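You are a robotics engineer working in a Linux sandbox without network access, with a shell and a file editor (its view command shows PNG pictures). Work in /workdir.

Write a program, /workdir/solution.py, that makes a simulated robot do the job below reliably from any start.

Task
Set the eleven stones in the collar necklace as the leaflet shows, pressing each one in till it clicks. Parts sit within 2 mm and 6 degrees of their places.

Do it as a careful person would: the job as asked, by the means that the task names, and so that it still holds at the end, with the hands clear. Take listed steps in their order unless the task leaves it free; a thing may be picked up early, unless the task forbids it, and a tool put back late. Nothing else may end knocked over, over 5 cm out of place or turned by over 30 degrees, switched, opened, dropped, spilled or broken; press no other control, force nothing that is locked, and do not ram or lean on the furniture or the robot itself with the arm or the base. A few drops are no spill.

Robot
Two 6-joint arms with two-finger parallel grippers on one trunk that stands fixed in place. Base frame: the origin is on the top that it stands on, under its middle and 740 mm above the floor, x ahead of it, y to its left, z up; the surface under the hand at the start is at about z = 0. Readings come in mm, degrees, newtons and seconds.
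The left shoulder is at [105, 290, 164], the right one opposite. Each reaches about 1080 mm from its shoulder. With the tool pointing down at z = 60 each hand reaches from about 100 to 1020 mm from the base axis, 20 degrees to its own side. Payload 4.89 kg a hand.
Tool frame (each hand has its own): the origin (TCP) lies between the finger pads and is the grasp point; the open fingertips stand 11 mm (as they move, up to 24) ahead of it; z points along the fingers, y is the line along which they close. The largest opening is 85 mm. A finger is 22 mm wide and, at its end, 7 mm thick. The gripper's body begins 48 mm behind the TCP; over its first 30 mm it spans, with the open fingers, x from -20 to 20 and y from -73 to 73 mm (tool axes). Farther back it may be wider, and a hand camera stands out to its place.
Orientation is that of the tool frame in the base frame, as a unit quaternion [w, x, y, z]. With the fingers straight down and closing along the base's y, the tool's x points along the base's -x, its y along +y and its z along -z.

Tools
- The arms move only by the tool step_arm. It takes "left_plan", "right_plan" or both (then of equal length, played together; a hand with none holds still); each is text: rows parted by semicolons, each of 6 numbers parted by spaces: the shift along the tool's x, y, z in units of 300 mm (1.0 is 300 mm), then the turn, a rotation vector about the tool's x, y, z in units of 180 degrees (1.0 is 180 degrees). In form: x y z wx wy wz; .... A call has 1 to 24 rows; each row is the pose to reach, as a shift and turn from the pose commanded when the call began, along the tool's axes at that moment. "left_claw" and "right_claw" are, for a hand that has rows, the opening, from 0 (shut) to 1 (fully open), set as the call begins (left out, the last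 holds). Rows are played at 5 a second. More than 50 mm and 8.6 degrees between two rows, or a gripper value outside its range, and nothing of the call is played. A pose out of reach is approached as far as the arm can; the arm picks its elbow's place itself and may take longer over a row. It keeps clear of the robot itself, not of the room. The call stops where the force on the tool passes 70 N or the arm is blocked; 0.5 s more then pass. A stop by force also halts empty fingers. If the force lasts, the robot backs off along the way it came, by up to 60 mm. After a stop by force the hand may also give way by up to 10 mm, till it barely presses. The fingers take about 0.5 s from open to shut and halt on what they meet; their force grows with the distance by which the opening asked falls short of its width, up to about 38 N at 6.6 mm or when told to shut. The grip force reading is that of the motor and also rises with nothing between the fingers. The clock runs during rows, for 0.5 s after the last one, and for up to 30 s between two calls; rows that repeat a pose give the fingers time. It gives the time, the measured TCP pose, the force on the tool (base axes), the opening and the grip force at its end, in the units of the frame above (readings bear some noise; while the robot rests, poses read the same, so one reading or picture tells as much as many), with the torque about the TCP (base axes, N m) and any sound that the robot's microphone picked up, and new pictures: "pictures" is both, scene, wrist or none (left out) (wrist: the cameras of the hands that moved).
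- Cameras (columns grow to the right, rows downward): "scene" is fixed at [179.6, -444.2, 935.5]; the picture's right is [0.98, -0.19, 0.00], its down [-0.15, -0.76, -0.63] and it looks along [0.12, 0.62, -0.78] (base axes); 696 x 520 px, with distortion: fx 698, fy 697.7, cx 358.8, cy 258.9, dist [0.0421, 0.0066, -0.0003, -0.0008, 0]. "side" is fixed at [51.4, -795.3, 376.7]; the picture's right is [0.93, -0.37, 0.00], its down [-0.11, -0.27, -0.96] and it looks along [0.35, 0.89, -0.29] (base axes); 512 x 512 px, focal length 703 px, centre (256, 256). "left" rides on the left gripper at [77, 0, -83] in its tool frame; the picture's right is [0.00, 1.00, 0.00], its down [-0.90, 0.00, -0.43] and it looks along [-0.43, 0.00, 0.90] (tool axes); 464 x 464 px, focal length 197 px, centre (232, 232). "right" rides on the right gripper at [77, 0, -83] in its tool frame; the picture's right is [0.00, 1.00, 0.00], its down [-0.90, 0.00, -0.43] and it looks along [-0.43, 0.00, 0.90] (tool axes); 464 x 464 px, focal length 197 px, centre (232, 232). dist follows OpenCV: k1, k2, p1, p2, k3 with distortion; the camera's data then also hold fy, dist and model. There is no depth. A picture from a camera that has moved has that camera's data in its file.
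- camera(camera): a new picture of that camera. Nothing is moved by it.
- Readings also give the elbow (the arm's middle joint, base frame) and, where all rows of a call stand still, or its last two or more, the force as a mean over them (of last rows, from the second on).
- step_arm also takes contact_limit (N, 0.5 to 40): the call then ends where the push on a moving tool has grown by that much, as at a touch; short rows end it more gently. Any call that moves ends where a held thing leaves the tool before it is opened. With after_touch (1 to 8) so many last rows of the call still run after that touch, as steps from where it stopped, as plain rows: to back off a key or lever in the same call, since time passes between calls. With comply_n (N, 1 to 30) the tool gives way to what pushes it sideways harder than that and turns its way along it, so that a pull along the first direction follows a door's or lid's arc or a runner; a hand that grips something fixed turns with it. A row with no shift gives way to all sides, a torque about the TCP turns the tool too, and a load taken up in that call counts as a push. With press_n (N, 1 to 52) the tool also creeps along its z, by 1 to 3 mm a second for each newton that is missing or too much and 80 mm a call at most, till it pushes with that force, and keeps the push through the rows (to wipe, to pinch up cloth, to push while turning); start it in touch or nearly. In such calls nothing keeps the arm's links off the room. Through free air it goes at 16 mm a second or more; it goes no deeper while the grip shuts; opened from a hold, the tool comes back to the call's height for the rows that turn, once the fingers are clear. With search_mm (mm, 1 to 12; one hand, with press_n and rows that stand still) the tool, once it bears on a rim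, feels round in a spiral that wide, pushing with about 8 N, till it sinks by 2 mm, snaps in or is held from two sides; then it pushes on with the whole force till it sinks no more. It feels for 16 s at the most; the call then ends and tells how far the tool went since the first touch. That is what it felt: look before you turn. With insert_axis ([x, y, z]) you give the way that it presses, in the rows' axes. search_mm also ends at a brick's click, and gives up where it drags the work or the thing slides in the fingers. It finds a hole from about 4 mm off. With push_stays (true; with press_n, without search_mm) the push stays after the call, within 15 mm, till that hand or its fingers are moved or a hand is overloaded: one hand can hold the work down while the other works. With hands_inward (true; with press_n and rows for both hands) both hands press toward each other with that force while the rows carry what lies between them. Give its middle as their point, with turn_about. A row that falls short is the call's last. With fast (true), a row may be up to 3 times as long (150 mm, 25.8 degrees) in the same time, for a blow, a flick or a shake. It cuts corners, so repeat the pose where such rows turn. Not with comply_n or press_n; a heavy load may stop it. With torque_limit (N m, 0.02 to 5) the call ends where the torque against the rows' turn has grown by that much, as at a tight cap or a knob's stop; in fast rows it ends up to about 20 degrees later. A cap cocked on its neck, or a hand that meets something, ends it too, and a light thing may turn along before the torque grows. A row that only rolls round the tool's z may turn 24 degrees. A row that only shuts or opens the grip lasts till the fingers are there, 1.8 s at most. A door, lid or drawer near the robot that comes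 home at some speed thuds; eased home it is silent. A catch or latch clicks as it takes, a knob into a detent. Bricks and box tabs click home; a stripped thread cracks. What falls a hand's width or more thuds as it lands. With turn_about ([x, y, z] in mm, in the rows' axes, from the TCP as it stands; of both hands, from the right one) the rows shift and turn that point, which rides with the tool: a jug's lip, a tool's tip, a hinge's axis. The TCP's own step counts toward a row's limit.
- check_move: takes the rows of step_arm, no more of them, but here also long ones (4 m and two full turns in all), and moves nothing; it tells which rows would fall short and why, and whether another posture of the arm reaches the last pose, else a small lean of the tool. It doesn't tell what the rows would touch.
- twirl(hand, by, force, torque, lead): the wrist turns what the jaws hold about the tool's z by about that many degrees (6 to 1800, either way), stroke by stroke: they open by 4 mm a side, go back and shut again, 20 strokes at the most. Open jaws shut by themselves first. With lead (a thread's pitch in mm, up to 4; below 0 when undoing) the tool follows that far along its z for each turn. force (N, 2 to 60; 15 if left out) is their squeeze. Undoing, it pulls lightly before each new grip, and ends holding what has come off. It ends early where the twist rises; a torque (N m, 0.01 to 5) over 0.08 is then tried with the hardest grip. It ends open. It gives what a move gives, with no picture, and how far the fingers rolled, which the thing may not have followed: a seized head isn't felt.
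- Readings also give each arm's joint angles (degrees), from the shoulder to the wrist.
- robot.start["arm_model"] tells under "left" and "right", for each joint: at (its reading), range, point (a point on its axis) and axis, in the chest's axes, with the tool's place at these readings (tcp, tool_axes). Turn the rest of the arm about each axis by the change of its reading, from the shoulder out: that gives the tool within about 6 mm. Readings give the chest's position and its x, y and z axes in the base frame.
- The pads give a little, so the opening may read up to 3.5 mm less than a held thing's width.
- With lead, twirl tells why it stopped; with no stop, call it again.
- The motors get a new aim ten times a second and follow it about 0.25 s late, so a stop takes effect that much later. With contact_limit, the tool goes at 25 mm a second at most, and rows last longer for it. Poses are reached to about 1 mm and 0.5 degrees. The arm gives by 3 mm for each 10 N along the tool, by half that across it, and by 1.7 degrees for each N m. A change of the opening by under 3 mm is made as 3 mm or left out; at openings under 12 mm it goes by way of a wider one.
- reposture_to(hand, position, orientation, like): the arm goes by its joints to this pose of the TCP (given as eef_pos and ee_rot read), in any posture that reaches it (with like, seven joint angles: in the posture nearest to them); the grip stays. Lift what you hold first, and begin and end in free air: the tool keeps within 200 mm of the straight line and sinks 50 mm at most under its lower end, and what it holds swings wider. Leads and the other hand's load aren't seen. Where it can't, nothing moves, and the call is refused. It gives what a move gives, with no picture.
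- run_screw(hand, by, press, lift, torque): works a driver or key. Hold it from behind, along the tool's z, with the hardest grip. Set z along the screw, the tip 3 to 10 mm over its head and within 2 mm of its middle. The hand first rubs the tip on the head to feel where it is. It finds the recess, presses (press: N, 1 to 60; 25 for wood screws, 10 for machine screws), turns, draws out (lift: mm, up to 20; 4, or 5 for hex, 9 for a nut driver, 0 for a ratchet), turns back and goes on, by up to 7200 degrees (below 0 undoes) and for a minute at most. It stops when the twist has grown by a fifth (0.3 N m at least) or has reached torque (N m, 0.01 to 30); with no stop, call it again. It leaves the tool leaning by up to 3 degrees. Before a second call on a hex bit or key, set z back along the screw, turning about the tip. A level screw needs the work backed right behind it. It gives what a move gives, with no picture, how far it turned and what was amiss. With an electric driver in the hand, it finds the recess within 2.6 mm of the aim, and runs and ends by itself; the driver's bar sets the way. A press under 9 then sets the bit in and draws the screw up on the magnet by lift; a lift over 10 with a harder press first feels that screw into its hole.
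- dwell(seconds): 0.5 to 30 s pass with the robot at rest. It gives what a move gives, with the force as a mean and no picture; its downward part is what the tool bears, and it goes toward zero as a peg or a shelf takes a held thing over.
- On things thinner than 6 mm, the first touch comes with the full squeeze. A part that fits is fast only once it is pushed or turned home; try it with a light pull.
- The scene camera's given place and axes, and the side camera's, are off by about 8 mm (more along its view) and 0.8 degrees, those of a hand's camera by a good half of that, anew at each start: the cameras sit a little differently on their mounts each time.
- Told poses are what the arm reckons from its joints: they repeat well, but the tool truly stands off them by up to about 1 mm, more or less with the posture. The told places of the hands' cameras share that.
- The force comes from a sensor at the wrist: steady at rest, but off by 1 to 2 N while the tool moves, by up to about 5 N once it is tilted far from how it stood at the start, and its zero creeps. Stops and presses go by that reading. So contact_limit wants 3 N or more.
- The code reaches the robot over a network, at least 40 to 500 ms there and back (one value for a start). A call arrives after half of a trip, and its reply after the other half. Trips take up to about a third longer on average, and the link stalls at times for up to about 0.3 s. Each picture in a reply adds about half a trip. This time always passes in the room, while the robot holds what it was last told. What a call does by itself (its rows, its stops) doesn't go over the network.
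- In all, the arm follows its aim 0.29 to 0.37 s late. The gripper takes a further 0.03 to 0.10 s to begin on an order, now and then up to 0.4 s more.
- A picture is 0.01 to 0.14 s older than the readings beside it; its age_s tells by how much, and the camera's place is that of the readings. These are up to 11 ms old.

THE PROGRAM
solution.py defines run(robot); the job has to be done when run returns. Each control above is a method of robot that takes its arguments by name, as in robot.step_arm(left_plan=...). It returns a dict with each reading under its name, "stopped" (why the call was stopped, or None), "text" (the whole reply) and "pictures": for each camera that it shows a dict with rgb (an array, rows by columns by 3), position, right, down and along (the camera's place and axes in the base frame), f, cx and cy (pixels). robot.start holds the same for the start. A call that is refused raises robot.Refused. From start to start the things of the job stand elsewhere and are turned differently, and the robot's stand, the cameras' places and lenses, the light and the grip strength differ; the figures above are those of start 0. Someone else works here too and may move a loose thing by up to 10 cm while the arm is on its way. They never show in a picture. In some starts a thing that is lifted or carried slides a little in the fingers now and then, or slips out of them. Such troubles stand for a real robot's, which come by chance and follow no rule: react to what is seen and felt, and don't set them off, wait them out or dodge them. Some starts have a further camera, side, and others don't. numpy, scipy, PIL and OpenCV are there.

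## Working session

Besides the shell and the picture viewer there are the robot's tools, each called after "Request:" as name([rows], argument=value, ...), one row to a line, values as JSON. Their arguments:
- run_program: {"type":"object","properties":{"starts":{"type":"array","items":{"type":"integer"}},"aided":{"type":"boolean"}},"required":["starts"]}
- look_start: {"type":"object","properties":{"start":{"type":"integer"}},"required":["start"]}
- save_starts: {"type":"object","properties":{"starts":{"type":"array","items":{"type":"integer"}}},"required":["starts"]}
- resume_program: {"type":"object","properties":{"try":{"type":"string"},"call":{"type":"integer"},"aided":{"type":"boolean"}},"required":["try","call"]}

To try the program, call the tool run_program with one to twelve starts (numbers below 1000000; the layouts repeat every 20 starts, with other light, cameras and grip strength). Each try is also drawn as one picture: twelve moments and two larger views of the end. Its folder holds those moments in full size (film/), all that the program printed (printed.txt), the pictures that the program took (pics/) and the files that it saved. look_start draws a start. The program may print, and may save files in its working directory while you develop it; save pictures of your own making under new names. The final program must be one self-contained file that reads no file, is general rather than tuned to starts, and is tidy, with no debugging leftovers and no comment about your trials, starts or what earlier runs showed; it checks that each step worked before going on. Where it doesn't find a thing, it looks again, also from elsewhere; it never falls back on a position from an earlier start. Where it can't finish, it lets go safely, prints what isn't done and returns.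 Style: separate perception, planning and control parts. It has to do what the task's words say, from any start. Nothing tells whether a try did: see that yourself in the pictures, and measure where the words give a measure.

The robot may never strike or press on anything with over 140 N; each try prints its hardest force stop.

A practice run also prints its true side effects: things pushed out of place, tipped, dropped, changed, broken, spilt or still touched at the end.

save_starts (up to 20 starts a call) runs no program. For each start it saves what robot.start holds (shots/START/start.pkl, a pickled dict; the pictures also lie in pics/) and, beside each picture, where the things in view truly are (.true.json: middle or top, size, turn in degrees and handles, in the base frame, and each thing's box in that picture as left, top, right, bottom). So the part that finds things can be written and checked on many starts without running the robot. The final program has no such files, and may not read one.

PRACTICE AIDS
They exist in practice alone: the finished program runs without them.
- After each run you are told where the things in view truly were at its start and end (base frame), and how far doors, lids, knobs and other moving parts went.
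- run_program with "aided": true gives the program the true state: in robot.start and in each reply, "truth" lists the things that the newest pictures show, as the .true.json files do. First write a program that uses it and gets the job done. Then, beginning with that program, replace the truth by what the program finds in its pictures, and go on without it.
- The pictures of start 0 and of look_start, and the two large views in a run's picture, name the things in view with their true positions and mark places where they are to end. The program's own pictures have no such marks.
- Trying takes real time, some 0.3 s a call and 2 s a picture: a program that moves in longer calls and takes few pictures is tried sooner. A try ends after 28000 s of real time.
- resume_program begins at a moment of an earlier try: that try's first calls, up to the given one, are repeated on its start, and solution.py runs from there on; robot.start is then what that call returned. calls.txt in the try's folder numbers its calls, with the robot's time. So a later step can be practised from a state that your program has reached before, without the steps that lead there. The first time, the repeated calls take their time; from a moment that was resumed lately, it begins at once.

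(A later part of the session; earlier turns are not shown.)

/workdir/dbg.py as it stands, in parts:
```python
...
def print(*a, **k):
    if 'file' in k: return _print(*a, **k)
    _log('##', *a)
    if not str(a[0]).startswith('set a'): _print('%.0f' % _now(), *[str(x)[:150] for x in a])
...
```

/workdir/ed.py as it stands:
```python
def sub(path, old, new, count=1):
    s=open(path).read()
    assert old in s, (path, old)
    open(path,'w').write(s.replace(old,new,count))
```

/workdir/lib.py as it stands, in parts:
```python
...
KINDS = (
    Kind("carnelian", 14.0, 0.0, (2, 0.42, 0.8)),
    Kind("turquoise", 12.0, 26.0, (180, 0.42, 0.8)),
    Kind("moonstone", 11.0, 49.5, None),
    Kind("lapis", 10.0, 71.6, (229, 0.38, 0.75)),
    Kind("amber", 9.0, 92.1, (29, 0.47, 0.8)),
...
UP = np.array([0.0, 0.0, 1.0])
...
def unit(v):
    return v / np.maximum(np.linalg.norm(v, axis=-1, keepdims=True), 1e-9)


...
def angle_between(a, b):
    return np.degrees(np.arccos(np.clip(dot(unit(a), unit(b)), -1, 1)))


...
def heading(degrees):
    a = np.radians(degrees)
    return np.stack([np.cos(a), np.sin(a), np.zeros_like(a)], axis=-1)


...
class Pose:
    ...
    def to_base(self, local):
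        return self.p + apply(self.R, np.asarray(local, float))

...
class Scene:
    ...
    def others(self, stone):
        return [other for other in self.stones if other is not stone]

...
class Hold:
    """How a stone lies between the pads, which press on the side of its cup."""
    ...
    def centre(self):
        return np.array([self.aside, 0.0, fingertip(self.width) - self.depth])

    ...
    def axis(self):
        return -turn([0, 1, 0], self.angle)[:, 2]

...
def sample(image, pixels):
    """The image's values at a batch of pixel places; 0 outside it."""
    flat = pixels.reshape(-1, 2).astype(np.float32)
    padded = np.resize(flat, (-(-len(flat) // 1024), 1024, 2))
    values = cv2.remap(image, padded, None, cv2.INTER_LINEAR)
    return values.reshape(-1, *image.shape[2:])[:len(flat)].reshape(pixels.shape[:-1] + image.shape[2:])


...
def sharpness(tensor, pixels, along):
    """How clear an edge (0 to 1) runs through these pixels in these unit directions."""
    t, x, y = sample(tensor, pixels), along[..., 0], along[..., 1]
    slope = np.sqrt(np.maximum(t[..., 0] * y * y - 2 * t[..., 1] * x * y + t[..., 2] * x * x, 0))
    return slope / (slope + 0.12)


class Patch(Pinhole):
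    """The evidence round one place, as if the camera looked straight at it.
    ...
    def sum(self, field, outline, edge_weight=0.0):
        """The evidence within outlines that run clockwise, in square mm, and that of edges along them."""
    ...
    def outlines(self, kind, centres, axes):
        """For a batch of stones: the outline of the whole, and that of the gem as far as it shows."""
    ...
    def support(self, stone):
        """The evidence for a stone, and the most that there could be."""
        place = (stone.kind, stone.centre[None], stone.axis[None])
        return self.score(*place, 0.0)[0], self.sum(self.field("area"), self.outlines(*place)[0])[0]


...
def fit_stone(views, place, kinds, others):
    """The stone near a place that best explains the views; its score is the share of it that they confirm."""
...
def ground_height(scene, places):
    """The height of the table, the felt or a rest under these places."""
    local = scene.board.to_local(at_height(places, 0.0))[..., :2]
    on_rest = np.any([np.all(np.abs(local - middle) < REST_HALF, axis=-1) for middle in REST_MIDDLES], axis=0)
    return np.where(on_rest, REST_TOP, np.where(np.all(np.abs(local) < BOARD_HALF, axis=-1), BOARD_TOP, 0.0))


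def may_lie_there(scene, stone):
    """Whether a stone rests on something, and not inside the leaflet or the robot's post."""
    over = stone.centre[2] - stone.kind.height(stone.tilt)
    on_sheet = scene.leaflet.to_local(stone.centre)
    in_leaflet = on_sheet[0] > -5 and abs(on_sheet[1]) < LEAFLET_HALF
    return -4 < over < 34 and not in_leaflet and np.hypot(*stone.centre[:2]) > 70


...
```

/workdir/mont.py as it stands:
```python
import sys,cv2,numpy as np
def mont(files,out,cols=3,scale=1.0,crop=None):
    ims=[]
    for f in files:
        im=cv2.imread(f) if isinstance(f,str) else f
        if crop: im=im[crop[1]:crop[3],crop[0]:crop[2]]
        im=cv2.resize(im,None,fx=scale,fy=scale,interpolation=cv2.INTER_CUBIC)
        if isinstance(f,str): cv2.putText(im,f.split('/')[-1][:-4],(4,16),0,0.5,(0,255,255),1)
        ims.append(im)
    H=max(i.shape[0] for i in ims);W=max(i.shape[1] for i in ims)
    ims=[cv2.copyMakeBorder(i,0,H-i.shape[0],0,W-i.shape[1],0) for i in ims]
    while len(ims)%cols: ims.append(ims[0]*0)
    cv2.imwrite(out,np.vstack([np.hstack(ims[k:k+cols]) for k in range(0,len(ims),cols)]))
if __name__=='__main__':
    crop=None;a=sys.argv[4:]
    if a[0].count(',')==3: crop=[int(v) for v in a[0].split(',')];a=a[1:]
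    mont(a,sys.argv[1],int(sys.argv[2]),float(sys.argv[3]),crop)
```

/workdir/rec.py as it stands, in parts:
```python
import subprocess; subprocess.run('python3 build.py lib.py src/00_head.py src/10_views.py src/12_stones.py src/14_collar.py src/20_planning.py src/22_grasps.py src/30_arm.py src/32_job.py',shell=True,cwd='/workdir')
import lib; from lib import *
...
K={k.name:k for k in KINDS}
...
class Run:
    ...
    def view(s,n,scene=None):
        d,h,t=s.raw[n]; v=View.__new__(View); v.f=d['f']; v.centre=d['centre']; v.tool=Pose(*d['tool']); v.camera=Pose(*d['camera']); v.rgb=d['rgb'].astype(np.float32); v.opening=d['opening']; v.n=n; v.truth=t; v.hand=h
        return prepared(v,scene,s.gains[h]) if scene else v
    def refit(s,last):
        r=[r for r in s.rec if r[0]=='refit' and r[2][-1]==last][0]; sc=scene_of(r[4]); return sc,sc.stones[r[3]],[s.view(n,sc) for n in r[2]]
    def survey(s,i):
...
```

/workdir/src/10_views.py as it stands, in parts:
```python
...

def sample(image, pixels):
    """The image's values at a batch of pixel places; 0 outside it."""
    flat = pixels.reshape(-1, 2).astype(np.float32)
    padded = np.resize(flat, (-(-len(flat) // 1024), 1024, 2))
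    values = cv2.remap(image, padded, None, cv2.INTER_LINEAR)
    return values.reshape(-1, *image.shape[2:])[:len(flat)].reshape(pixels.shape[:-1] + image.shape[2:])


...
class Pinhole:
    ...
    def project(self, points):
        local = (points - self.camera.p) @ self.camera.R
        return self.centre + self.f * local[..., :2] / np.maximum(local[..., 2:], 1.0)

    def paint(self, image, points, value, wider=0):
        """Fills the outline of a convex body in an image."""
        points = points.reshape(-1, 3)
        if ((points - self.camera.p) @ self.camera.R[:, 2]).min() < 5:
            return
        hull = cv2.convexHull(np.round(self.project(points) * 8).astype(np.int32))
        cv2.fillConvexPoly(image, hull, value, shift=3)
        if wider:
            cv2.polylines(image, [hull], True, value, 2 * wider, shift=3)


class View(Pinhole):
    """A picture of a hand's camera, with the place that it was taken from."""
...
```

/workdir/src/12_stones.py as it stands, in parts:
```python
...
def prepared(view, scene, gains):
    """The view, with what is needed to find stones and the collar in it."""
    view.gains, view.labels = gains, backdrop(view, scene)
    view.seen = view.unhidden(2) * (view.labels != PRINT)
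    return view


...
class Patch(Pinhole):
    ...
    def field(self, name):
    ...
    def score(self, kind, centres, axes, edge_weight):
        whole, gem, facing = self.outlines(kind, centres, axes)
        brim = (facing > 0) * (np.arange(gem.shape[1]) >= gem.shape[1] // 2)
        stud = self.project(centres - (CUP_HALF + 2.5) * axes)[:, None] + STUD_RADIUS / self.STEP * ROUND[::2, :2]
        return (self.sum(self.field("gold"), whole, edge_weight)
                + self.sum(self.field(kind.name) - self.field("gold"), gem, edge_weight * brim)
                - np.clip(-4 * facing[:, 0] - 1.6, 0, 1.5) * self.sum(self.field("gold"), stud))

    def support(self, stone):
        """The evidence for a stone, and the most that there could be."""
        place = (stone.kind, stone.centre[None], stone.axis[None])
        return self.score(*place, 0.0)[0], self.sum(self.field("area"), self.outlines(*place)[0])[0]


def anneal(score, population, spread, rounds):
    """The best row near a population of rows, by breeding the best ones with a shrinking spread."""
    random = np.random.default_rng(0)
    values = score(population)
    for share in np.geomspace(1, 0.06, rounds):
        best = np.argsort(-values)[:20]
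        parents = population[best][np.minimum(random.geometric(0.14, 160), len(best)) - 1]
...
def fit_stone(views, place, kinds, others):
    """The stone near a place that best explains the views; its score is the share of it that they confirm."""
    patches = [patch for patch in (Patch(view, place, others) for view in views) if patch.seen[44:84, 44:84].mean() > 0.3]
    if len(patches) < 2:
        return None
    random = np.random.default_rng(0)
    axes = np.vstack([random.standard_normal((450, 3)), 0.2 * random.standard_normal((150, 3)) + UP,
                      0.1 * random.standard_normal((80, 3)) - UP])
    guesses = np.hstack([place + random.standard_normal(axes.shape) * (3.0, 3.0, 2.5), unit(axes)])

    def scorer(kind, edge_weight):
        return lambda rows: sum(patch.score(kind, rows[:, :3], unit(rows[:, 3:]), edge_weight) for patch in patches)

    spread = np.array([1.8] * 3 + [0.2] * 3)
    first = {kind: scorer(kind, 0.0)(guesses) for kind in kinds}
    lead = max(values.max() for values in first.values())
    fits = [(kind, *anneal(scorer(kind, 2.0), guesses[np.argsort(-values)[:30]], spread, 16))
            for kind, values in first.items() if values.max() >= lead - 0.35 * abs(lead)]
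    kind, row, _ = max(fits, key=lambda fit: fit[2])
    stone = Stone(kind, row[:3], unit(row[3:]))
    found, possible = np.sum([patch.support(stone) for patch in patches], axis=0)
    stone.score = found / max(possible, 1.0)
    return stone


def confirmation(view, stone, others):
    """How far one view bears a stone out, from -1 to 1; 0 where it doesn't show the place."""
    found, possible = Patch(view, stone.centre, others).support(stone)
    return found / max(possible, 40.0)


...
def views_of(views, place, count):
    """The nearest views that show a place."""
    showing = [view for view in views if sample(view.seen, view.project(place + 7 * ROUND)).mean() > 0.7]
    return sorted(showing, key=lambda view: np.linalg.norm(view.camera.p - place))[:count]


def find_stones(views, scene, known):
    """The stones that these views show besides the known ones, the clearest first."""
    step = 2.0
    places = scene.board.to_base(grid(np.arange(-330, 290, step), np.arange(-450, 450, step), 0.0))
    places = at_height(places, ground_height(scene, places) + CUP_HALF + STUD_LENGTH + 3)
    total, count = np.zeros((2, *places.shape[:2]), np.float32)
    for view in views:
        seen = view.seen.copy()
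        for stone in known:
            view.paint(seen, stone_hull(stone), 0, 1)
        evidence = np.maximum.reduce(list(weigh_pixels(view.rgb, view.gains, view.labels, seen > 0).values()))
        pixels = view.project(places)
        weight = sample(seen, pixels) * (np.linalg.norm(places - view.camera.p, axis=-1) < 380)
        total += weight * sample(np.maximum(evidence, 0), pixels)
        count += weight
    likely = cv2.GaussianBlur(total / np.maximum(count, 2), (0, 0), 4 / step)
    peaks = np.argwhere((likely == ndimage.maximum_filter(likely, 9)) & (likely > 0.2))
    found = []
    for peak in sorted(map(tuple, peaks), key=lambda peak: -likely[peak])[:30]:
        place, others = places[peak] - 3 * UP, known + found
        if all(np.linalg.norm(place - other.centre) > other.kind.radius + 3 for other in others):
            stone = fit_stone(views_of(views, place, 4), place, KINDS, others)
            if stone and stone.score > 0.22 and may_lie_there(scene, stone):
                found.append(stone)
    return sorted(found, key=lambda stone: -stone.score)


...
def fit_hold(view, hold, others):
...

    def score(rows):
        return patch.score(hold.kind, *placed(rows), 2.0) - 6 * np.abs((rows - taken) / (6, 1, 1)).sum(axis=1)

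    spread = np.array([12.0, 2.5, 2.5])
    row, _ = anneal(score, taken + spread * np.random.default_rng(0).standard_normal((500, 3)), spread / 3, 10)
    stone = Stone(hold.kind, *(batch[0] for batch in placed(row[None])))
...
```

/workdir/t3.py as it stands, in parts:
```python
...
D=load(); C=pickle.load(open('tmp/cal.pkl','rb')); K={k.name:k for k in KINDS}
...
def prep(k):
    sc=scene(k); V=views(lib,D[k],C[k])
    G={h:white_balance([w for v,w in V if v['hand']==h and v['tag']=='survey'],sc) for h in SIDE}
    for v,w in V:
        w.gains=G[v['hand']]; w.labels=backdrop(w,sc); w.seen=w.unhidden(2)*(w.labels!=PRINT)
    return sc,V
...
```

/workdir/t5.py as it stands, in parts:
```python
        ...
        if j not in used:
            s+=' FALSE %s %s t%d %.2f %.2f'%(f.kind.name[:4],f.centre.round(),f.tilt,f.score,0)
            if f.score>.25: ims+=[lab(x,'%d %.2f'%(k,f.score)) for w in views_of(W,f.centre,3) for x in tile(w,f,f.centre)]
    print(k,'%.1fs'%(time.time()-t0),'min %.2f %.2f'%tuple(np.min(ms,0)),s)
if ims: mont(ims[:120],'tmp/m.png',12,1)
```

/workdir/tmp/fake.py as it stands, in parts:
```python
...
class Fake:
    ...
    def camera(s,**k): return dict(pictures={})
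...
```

```bash
cd /workdir && awk '$1+0>380' runs/012_start3/log.txt | cut -c1-170; echo; awk '$1+0>150 && $1+0<170' runs/012_start15/log.txt | cut -c1-170; cat > a2.py <<'E'
from rec import *
import sys
rows=[]
for f in sorted(sum([glob.glob(f'runs/{a}_*/data.pkl') for a in sys.argv[1:]],[])):
    R=Run(f.split('/')[1]); E=[]
    for r in R.rec:
        if r[0]!='hold': continue
        v=R.view(r[1]); h=Hold(K[r[2][0]],*r[2][1:]); c=v.tool.to_base(h.centre); ax=v.tool.R@h.axis
        T=[t for t in v.truth or [] if 'stone' in t['name']]
        if not T: continue
        t=min(T,key=lambda t:np.linalg.norm(t['centre']-c)); e=v.tool.R.T@(t['centre']-c); dt=t['tilt']-angle_between(ax,UP)
        E.append((r[1],h,e,dt,np.array(r[3])-r[2][1:]))
    for n,h,e,dt,fit in E:
        rows.append((*e,dt,*fit))
        if abs(e[0])>2 or abs(e[2])>2.6 or abs(dt)>5: print(R.name,n,h.kind.name,(h.angle,h.aside,h.depth),'true',e,round(dt),'fit',fit)
rows=np.array(rows); np.set_printoptions(precision=2); print(len(rows),rows.mean(0),rows.std(0))
E
python3 a2.py 011 012
```

```text
 387.0 refit True jade [422.2 -72.   21. ] t0 s0.71 [57, 58] TRUE jade [-0.2 -0.  -1. ] t0
 387.0 setting right 0.1s hold (0.0 0.0 1.6) gap 10 tilts 0 0 end 0 cost 0.2 seat 111.1
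 389.2 refit True jade [422.2 -72.1  21. ] t0 s0.65 [57, 58, 59] TRUE jade [-0.2  0.1 -1. ] t0
 392.0    #181 r lim 4.0  err [ 0.5 -0.  -0.7] z 45.0 F [-0.7, -0.1, 0.6] w 26.3   
 393.2    #182 r lim 4.0  err [-0.3 -0.   0.5] z 44.2 F [-0.8, -0.2, 0.6] w 26.3   
 394.5    #183 r lim None  err [0.1 0.  0.1] z 44.3 F [-0.5, -0.5, 0.7] w 16.0   
 397.9 hold (0.0 0.0 1.6) -> (-0.0 0.8 0.8) 0.34 60 TRUE jade [ 0.  -0.4 -3.6] t0
 397.9 collar (array([ 0.1,  0.2, -0.3]), np.float64(-0.1))
 401.6    #187 r lim 4.0  err [-0.9 -0.3  0.6] z 52.5 F [-0.5, 0.3, 0.6] w 15.7   
 404.1    #189 r lim 4.0  err [-0.1  0.3 10.3] z 50.2 F [-0.7, 0.1, 0.2] w 15.7  the force on the tool changed by as much as  
 409.1    #190 r lim None 17.0 err [0.3 2.  3.3] z 53.5 F [-0.9, -0.4, 0.9] w 0.0 snap it sank and bears again, or is held from two [0.3, 2.1, 4.3]
 409.1 home True [0.2 2.3 8.6] tool axes [ 0.6  2.2 -8.6]
 409.1 ## a jade slipped out of the fingers

 159.2 refit True moon [ 185.9 -138.2    8.7] t0 s0.74 [27, 28] TRUE moon [ 0.1  0.2 -0.7] t0
 159.2 setting right 0.1s hold (0.0 0.0 1.6) gap 10 tilts 0 0 end 0 cost 0.3 seat -49.5
 161.3 refit True moon [ 185.9 -138.2    8.6] t0 s0.72 [27, 28, 29] TRUE moon [ 0.1  0.2 -0.6] t0
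 164.0    #72 r lim 4.0  err [ 0.4 -0.2  0.2] z 33.3 F [0.0, 0.0, 0.7] w 31.7   
 165.4    #73 r lim 4.0  err [-0.2 -0.1  0.2] z 31.3 F [-0.5, -0.3, 0.3] w 31.7   
 166.7    #74 r lim None  err [0. 0. 0.] z 31.3 F [0.1, 0.3, 0.4] w 21.6   
 168.2    #75 r lim None  err [-0.2 -0.3  0.1] z 77.6 F [-0.3, 0.2, 0.0] w 0.0  the held thing left the tool; the commanded  
 168.2 ## a moonstone slipped out of the fingers
011_start0 58 amber (np.float64(-7.882918785318929), np.float64(0.009265388084592891), np.float64(1.5984094241143803)) true [ 0.3 -0.   1. ] 8 fit [-0.4  0.  -0. ]
011_start9 58 amber (np.float64(-32.24131706172122), np.float64(0.8019762921274736), np.float64(0.8951899658251521)) true [-0.4 -0.4 -0.1] 23 fit [12.1 -0.9  0. ]
011_start9 97 jade (np.float64(66.0), 0, 2.0) true [ 0.6 -0.8  2.8] -1 fit [-12.7  -0.7   0. ]
012_start2 66 amber (15, 0, 1.6) true [ 2.  -0.1  0.9] 1 fit [ 0.1  0.1 -0. ]
012_start8 18 carnelian (0, -2.5, 1.6) true [-0.9  0.2 -0.5] 10 fit [-7.8 -0.   0. ]
192 [ 0.06  0.02  0.1   0.77 -1.1  -0.12 -0.16] [0.64 0.42 0.77 2.08 3.49 0.41 0.34]
```

```bash
cd /workdir && grep -A12 -m1 survey runs/012_start12/log.txt | cut -c1-80; cat > a3.py <<'E'
from rec import *
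import sys
def edge(p,st):
    o=np.clip(p.outlines(st.kind,st.centre[None],st.axis[None])[0][0],1,126); a=np.roll(o,-1,0); e=a-o; L=np.hypot(*e.T)+1e-6; m=(a+o)/2
    w=L*sample(p.seen,m); n=(e/L[:,None])
    s=np.max([sharpness(p.edges,m+d*n[:,::-1]*(1,-1),n) for d in(-2,-1,0,1,2)],0)
    return (s*w).sum()/max(w.sum(),20)
out=[]; rng=np.random.default_rng(0)
for f in sorted(sum([glob.glob(f'runs/{a}_*/data.pkl') for a in sys.argv[1:]],[])):
    R=Run(f.split('/')[1]); done=0
    for r in R.rec:
        if r[0]!='refit' or len(r[2])<3: continue
        done+=1
        if done>22: break
        sc,st,V=R.refit(r[2][-1]); O=sc.others(st)
        T=[t for t in V[-1].truth or [] if 'stone' in t['name']]
        d=min([np.linalg.norm(t['centre']-st.centre) for t in T]+[99])
        def meas(s,O):
            P=[Patch(w,s.centre,O) for w in V]; return [(lambda a:a[0]/max(a[1],40))(p.support(s)) for p in P],[edge(p,s) for p in P]
        out.append((R.name,r[2][-1],st.kind.name,'true' if d<4 else 'gone',*meas(st,O),st.tilt))
        for _ in range(2):
            c=st.centre+heading(rng.uniform(0,360))*rng.uniform(30,50); c[2]=ground_height(sc,c)+8.2
            if min(np.linalg.norm(t['centre']-c) for t in T)<27: continue
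            ab=replace(st,centre=c); out.append((R.name,r[2][-1],st.kind.name,'absent',*meas(ab,sc.stones),st.tilt))
            ph=fit_stone(V,c,KINDS,sc.stones)
            if ph and ph.score>0.15 and may_lie_there(sc,ph): out.append((R.name,r[2][-1],ph.kind.name,'phantom',*meas(ph,sc.stones),ph.score,ph))
pickle.dump(out,open('tmp/a3.pkl','wb'))
np.set_printoptions(precision=2)
for tag in('true','absent','gone','phantom'):
    S=[o for o in out if o[3]==tag]
    if not S: continue
    q=[0,1,5,50,95,99,100]
    print(tag,len(S),'\n lastcol',np.percentile([o[4][-1] for o in S],q),'lastedge',np.percentile([o[5][-1] for o in S],q),'\n meancol',np.percentile([np.mean(o[4]) for o in S],q),'meanedge',np.percentile([np.mean(o[5]) for o in S],q))
for o in out:
    if o[3] in('phantom','gone'): print(o[:4],np.array(o[4]),np.array(o[5]),round(o[6],2))
E
time python3 a3.py 011 012
```

```text
  48.5 survey 11s 14 [367.3 -65.3  -0.1] 
          ambe [262.2  -5.3  20.9] t0 s0.82 
          moon [457.7  76.4  21.1] t11 s0.80 
          ambe [451.6 186.4  21. ] t0 s0.79 
          carn [ 208.4 -159.2    9. ] t0 s0.72 
          moon [ 321.8 -367.5    7.8] t11 s0.71 
          turq [ 228.5 -221.9   11.4] t43 s0.71 
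          turq [260.8 219.5   8.6] t0 s0.69 
          lapi [ 385.2 -371.     8.4] t0 s0.57 
          jade [ 379.2 -311.7   19.5] t32 s0.56 
          lapi [291.8  62.1  20.2] t23 s0.50 
          jade [370.5 199.1   8.9] t8 s0.34
  65.1 refit True carn [ 207.9 -158.9    8.7] t0 s0.84 [14, 15] TRUE carn [ 0.1 Traceback (most recent call last):
  File "/workdir/a3.py", line 23, in <module>
    if min(np.linalg.norm(t['centre']-c) for t in T)<27: continue
       ~~~^^^^^^^^^^^^^^^^^^^^^^^^^^^^^^^^^^^^^^^^^^
ValueError: min() iterable argument is empty

real	0m14.274s
user	0m14.315s
sys	0m0.152s
```

```bash
cd /workdir && sed -i "s/if min(np.linalg.norm(t\['centre'\]-c) for t in T)<27: continue/if not T or min(np.linalg.norm(t['centre']-c) for t in T)<27: continue/" a3.py && time python3 a3.py 011 012; python3 - <<'E'
from rec import *
R=Run('012_start12'); sc,st,V=R.refit(65); st.kind=K['jade']; st.centre=np.array([379,-311.7,19.8]); st.axis=R.refit(89)[1].axis
print(R.gains)
ims=[]
for w in V:
    p=Patch(w,st.centre,sc.others(st)); ims+=[p.rgb[...,::-1].astype(np.uint8),np.clip(p.rgb*w.gains,0,255)[...,::-1].astype(np.uint8),(np.stack([p.evidence[n]*p.seen for n in('jade','gold','gold')],-1)*127+127).astype(np.uint8)]
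mont(ims,'tmp/m.png',9,1.2)
E
```

```text
true 244 
 lastcol [-0.2  -0.19  0.37  0.71  0.9   0.93  0.95] lastedge [0.34 0.35 0.39 0.52 0.63 0.67 0.7 ] 
 meancol [0.31 0.34 0.48 0.75 0.87 0.91 0.93] meanedge [0.4  0.41 0.44 0.53 0.6  0.61 0.65]
absent 483 
 lastcol [-1.   -1.   -1.   -0.99 -0.    0.    0.  ] lastedge [0.   0.   0.   0.07 0.22 0.33 0.38] 
 meancol [-1.   -1.   -1.   -0.95 -0.47 -0.16  0.14] meanedge [0.   0.03 0.03 0.09 0.21 0.3  0.37]
gone 11 
 lastcol [-1.   -1.   -1.   -0.33  0.82  0.86  0.87] lastedge [0.03 0.03 0.03 0.16 0.62 0.64 0.65] 
 meancol [-0.71 -0.67 -0.48  0.23  0.85  0.85  0.86] meanedge [0.17 0.17 0.18 0.36 0.58 0.61 0.61]
phantom 23 
 lastcol [-0.82 -0.81 -0.73 -0.32  0.06  0.79  1.  ] lastedge [0.   0.   0.   0.15 0.53 0.57 0.57] 
 meancol [-0.55 -0.48 -0.26  0.09  0.55  0.61  0.62] meanedge [0.07 0.08 0.12 0.22 0.33 0.41 0.43]
('011_start0', 71, 'jade', 'gone') [-0.32 -0.08 -0.33] [0.24 0.2  0.16] 147.12
('011_start0', 71, 'carnelian', 'phantom') [-0.2  -0.28 -0.32] [0.22 0.2  0.16] 0.64
('011_start1', 45, 'amber', 'phantom') [ 0.9   0.76 -0.  ] [0.31 0.36 0.  ] 0.85
('011_start1', 46, 'lapis', 'gone') [ 0.85  0.87  0.86 -0.93] [0.46 0.56 0.46 0.05] 177.35
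('011_start1', 63, 'lapis', 'gone') [0.84 0.86 0.87] [0.44 0.44 0.54] 176.51
('011_start1', 64, 'lapis', 'gone') [0.84 0.86 0.86 0.78] [0.44 0.44 0.54 0.4 ] 177.83
('011_start1', 83, 'amber', 'phantom') [ 0.    0.89 -0.   -0.75] [0.   0.31 0.   0.3 ] 0.3
('011_start4', 16, 'jade', 'phantom') [-0.    0.25 -0.06] [0.   0.43 0.11] 0.23
('011_start4', 32, 'moonstone', 'gone') [ 0.68  0.8  -0.8 ] [0.47 0.52 0.03] 0.0
('011_start4', 61, 'carnelian', 'phantom') [-0.66 -0.42 -0.55] [0.16 0.13 0.08] 0.67
('012_start10', 59, 'amber', 'phantom') [-0.46  0.76 -0.54] [0.2  0.36 0.18] 0.36
('012_start11', 44, 'jade', 'phantom') [ 0.91  0.93 -0.46] [0.39 0.31 0.29] 0.51
('012_start12', 24, 'amber', 'phantom') [ 0.64  1.   -0.14] [0.26 0.38 0.29] 0.62
('012_start12', 34, 'amber', 'phantom') [ 1.   -0.71  0.  ] [0.28 0.13 0.  ] 0.82
('012_start12', 65, 'carnelian', 'gone') [-0.04  0.13  0.05] [0.17 0.29 0.16] 166.46
('012_start12', 65, 'carnelian', 'phantom') [-0.88  0.95 -0.18] [0.23 0.48 0.57] 0.38
('012_start12', 68, 'carnelian', 'gone') [-0.89 -0.56 -0.7 ] [0.16 0.19 0.16] 166.46
('012_start12', 68, 'jade', 'phantom') [ 0.    0.24 -0.03] [0.   0.61 0.12] 0.38
('012_start12', 68, 'moonstone', 'phantom') [ 0.38 -0.    0.06] [0.11 0.   0.11] 0.3
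('012_start13', 24, 'turquoise', 'gone') [ 0.84  0.84 -1.  ] [0.51 0.53 0.04] 0.0
('012_start13', 24, 'carnelian', 'phantom') [ 1.02  0.   -0.61] [0.37 0.   0.12] 0.32
('012_start13', 76, 'amber', 'phantom') [-0.08  0.    1.  ] [0.24 0.02 0.55] 0.93
('012_start13', 77, 'amber', 'phantom') [-0.01 -0.    0.99 -0.52] [0.25 0.   0.48 0.23] 0.39
('012_start13', 90, 'amber', 'phantom') [-0.52  0.91 -0.28] [0.19 0.2  0.11] 0.37
('012_start14', 30, 'amber', 'phantom') [ 0.54  0.96 -0.82] [0.29 0.26 0.19] 0.25
('012_start14', 106, 'carnelian', 'gone') [0.51 0.3  0.59] [0.59 0.49 0.58] 97.71
('012_start14', 109, 'carnelian', 'gone') [0.59 0.53 0.39] [0.65 0.55 0.65] 92.82
('012_start5', 25, 'jade', 'phantom') [-0.9   0.37  0.  ] [0.2  0.47 0.  ] 0.36
('012_start5', 55, 'amber', 'phantom') [ 0.27  0.   -0.79 -0.52] [0.19 0.   0.13 0.15] 0.19
('012_start6', 16, 'carnelian', 'gone') [ 0.81  0.82 -1.  ] [0.53 0.45 0.04] 0.0
('012_start6', 41, 'carnelian', 'phantom') [ 0.94  0.96 -0.04] [0.32 0.2  0.01] 0.95
('012_start6', 73, 'lapis', 'phantom') [ 0.91 -0.   -0.38] [0.37 0.   0.14] 0.39
('012_start7', 69, 'moonstone', 'phantom') [ 0.36  0.94 -0.54] [0.28 0.28 0.26] 0.53
('012_start7', 69, 'carnelian', 'phantom') [-0.73  0.94 -0.48] [0.22 0.23 0.27] 0.74
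{'left': array([1., 1., 1.], dtype=float32), 'right': array([1., 1., 1.], dtype=float32)}
real	2m28.154s
user	2m27.982s
sys	0m0.288s
```

View /workdir/tmp/m.png

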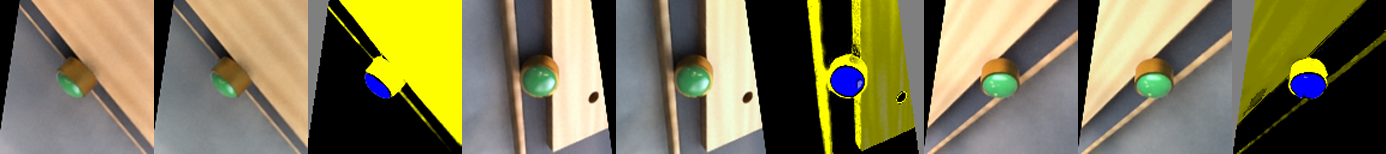

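```bash
cd /workdir && python3 - <<'E'
from ed import sub
sub('src/10_views.py','''        points = points.reshape(-1, 3)
        if ((points - self.camera.p) @ self.camera.R[:, 2]).min() < 5:
            return
        hull = cv2.convexHull(np.round(self.project(points) * 8).astype(np.int32))
''','''        points = points.reshape(-1, 3)
        ahead = (points - self.camera.p) @ self.camera.R[:, 2] - NEAREST_SEEN
        front, back = ahead > 0, ahead <= 0
        if not front.any():
            return
        share = ahead[front, None] / (ahead[front, None] - ahead[back])
        cuts = points[front, None] + share[..., None] * (points[back] - points[front, None])
        points = np.vstack([points[front], cuts.reshape(-1, 3)])
        hull = cv2.convexHull(np.round(self.project(points) * 8).astype(np.int32))
''')
sub('src/10_views.py','''

def sample(''','''
NEAREST_SEEN = 15.0


def sample(''')
S='src/12_stones.py'
sub(S,'''    def support(self, stone):
        """The evidence for a stone, and the most that there could be."""
        place = (stone.kind, stone.centre[None], stone.axis[None])
        return self.score(*place, 0.0)[0], self.sum(self.field("area"), self.outlines(*place)[0])[0]
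''','''    def support(self, stone):
        """How far colours and outline bear a stone out, from about -1 to 1, and how much of it shows, in square mm."""
        place = (stone.kind, stone.centre[None], stone.axis[None])
        outline = self.outlines(*place)[0][0]
        area = max(self.sum(self.field("area"), outline), 0.0)
        edge = np.roll(outline, -1, axis=0) - outline
        middle, along = outline + edge / 2, unit(edge)
        sharp = np.max([sharpness(self.edges, middle + d * along[:, ::-1] * (1, -1), along) for d in range(-2, 3)], axis=0)
        length = np.linalg.norm(edge, axis=1) * sample(self.seen, middle)
        colours, edges = self.score(*place, 0.0)[0] / max(area, 60.0), (sharp - 0.3) @ length / max(length.sum(), 40.0)
        return 0.7 * colours + 1.5 * edges, area
''')
sub(S,'''        return lambda rows: sum(patch.score(kind, rows[:, :3], unit(rows[:, 3:]), edge_weight) for patch in patches)
''','''        def score(rows):
            astray = np.maximum(np.linalg.norm(rows[:, :3] - place, axis=1) - 10, 0)
            return sum(patch.score(kind, rows[:, :3], unit(rows[:, 3:]), edge_weight) - 60 * astray for patch in patches)
        return score
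''')
sub(S,'''    found, possible = np.sum([patch.support(stone) for patch in patches], axis=0)
    stone.score = found / max(possible, 1.0)
''','''    supports, areas = np.transpose([patch.support(stone) for patch in patches])
    stone.score = supports @ areas / max(areas.sum(), 300.0)
''')
sub(S,"""    \"\"\"The stone near a place that best explains the views; its score is the share of it that they confirm.\"\"\"""","""    \"\"\"The stone near a place that best explains the views, or None if fewer than two show the place.\"\"\"""")
sub(S,'''    found, possible = Patch(view, stone.centre, others).support(stone)
    return found / max(possible, 40.0)
''','''    return Patch(view, stone.centre, others).support(stone)[0]
''')
sub(S,'stone.score > 0.22 and','stone.score > 0.1 and')
E
cat > a4.py <<'E'
from rec import *
import sys
import t3
def report(name,F,ST,W):
    used=set(); s=''; ms=[]
    for t in ST:
        e=[np.linalg.norm(f.centre-t['centre']) for f in F]+[99]; j=int(np.argmin(e))
        if e[j]>7: s+=' MISS %s %s t%d(%d views)'%(t['name'][:4],t['centre'],t['tilt'],len(views_of(W,np.array(t['centre']),9))); continue
        f=F[j]; used.add(j); ms.append(f.score)
        if f.kind.name[:4]!=t['name'][:4] or e[j]>3.5 or abs(f.tilt-t['tilt'])>20: s+=' [%s %d: %s %d e%.1f]'%(t['name'][:4],t['tilt'],f.kind.name[:4],f.tilt,e[j])
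    for j,f in enumerate(F):
        if j not in used: s+=' FALSE %s %s t%d %.2f'%(f.kind.name[:4],f.centre.round(),f.tilt,f.score)
    print(name,'min %.2f'%min(ms+[9]),s,flush=True)
if sys.argv[1]=='old':
    for k,d in t3.D.items():
        sc,V=t3.prep(k); W=[w for v,w in V if v['tag']=='survey']
        report(k,find_stones(W,sc,[]),[t for t in d['truth'] if 'stone' in t['name']],W)
else:
  for f in sorted(sum([glob.glob(f'runs/{a}_*/data.pkl') for a in sys.argv[1:]],[])):
    R=Run(f.split('/')[1]); n=len([r for r in R.rec if r[0]=='survey']); leaf=None
    for i in range(min(n,9)):
        sc,W=R.survey(i); leaf=leaf or sc.leaflet; sc.leaflet=leaf; W=[prepared(w,sc,w.gains) for w in W]
        known=[s for s in sc.stones if s.is_set]
        ST={tuple(t['centre']):t for w in W for t in w.truth or [] if 'stone' in t['name'] and all(np.linalg.norm(t['centre']-s.centre)>6 for s in known)}
        report('%s.%d'%(R.name,i),find_stones(W,sc,known),list(ST.values()),W)
E
export OMP_NUM_THREADS=1 OPENBLAS_NUM_THREADS=1; (python3 a4.py old > tmp/o1.txt 2>&1 &) ; sleep 3; python3 a4.py 011 012 2>&1 | cut -c1-260; cut -c1-260 tmp/o1.txt
```

```text
011_start0.0 min 0.52  [moon 0: moon 4 e3.8]
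011_start1.0 min 0.44 
011_start1.1 min 9.00  FALSE ambe [ 292. -181.   22.] t0 1.09 FALSE lapi [ 356. -363.    9.] t176 0.90 FALSE ambe [220.  68.   9.] t81 0.71 FALSE jade [ 455. -178.   21.] t1 0.55 FALSE jade [215. -56.   8.] t7 0.41
011_start4.0 min 0.35  [moon 0: moon 0 e5.8]
011_start4.1 min 0.33 
011_start9.0 min 0.47  [ambe 180: ambe 153 e1.8]
012_start10.0 min 0.52 
012_start11.0 min 0.51 
012_start12.0 min 0.51  FALSE moon [413.  -3.  12.] t50 0.14
012_start12.1 min 0.57  FALSE moon [412.  -2.  14.] t56 0.18 FALSE moon [428. -16.  11.] t61 0.13
012_start13.0 min 0.50 
012_start13.1 min 0.44 
012_start14.0 min 0.39  MISS moon [520.0, -282.0, 11.0] t90(2 views) FALSE ambe [ 526. -282.   14.] t130 0.35
012_start14.1 min 0.36  [ambe 180: lapi 165 e1.0]
012_start14.2 min 0.34 
012_start14.3 min 0.40 
012_start14.4 min 0.38 
012_start14.5 min 0.37  MISS moon [520.0, -282.0, 11.0] t90(2 views) FALSE ambe [ 528. -282.   11.] t40 0.39
012_start14.6 min 0.37  [moon 90: ambe 127 e6.1] FALSE moon [415.  -4.  11.] t81 0.15
012_start14.7 min 0.44 
012_start14.8 min 0.40  FALSE moon [ 413. -126.   12.] t51 0.11
012_start2.0 min 0.54 
012_start2.1 min 0.50  FALSE moon [281. -80.  22.] t107 0.15
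012_start5.0 min 0.36  FALSE moon [ 416. -122.   17.] t77 0.13
012_start6.0 min 0.34  [moon 0: lapi 12 e0.8]
012_start6.1 min 0.34 
012_start7.0 min 0.60 
012_start8.0 min 0.53 
0 min 0.52  [moon 0: moon 8 e4.1]
1 min 0.43 
2 min 0.55 
3 min 0.39 
5 min 0.35 
7 min 0.60 
8 min 0.52 
9 min 0.47  [ambe 180: ambe 152 e2.1] [jade 154: ambe 155 e2.7]
10 min 0.55 
12 min 0.51 
13 min 0.50 
14 min 0.35  [moon 90: ambe 127 e6.4]
15 min 0.47 
16 min 0.58 
19 min 0.67  [jade 180: ambe 106 e0.7]
37 min 0.40 
```

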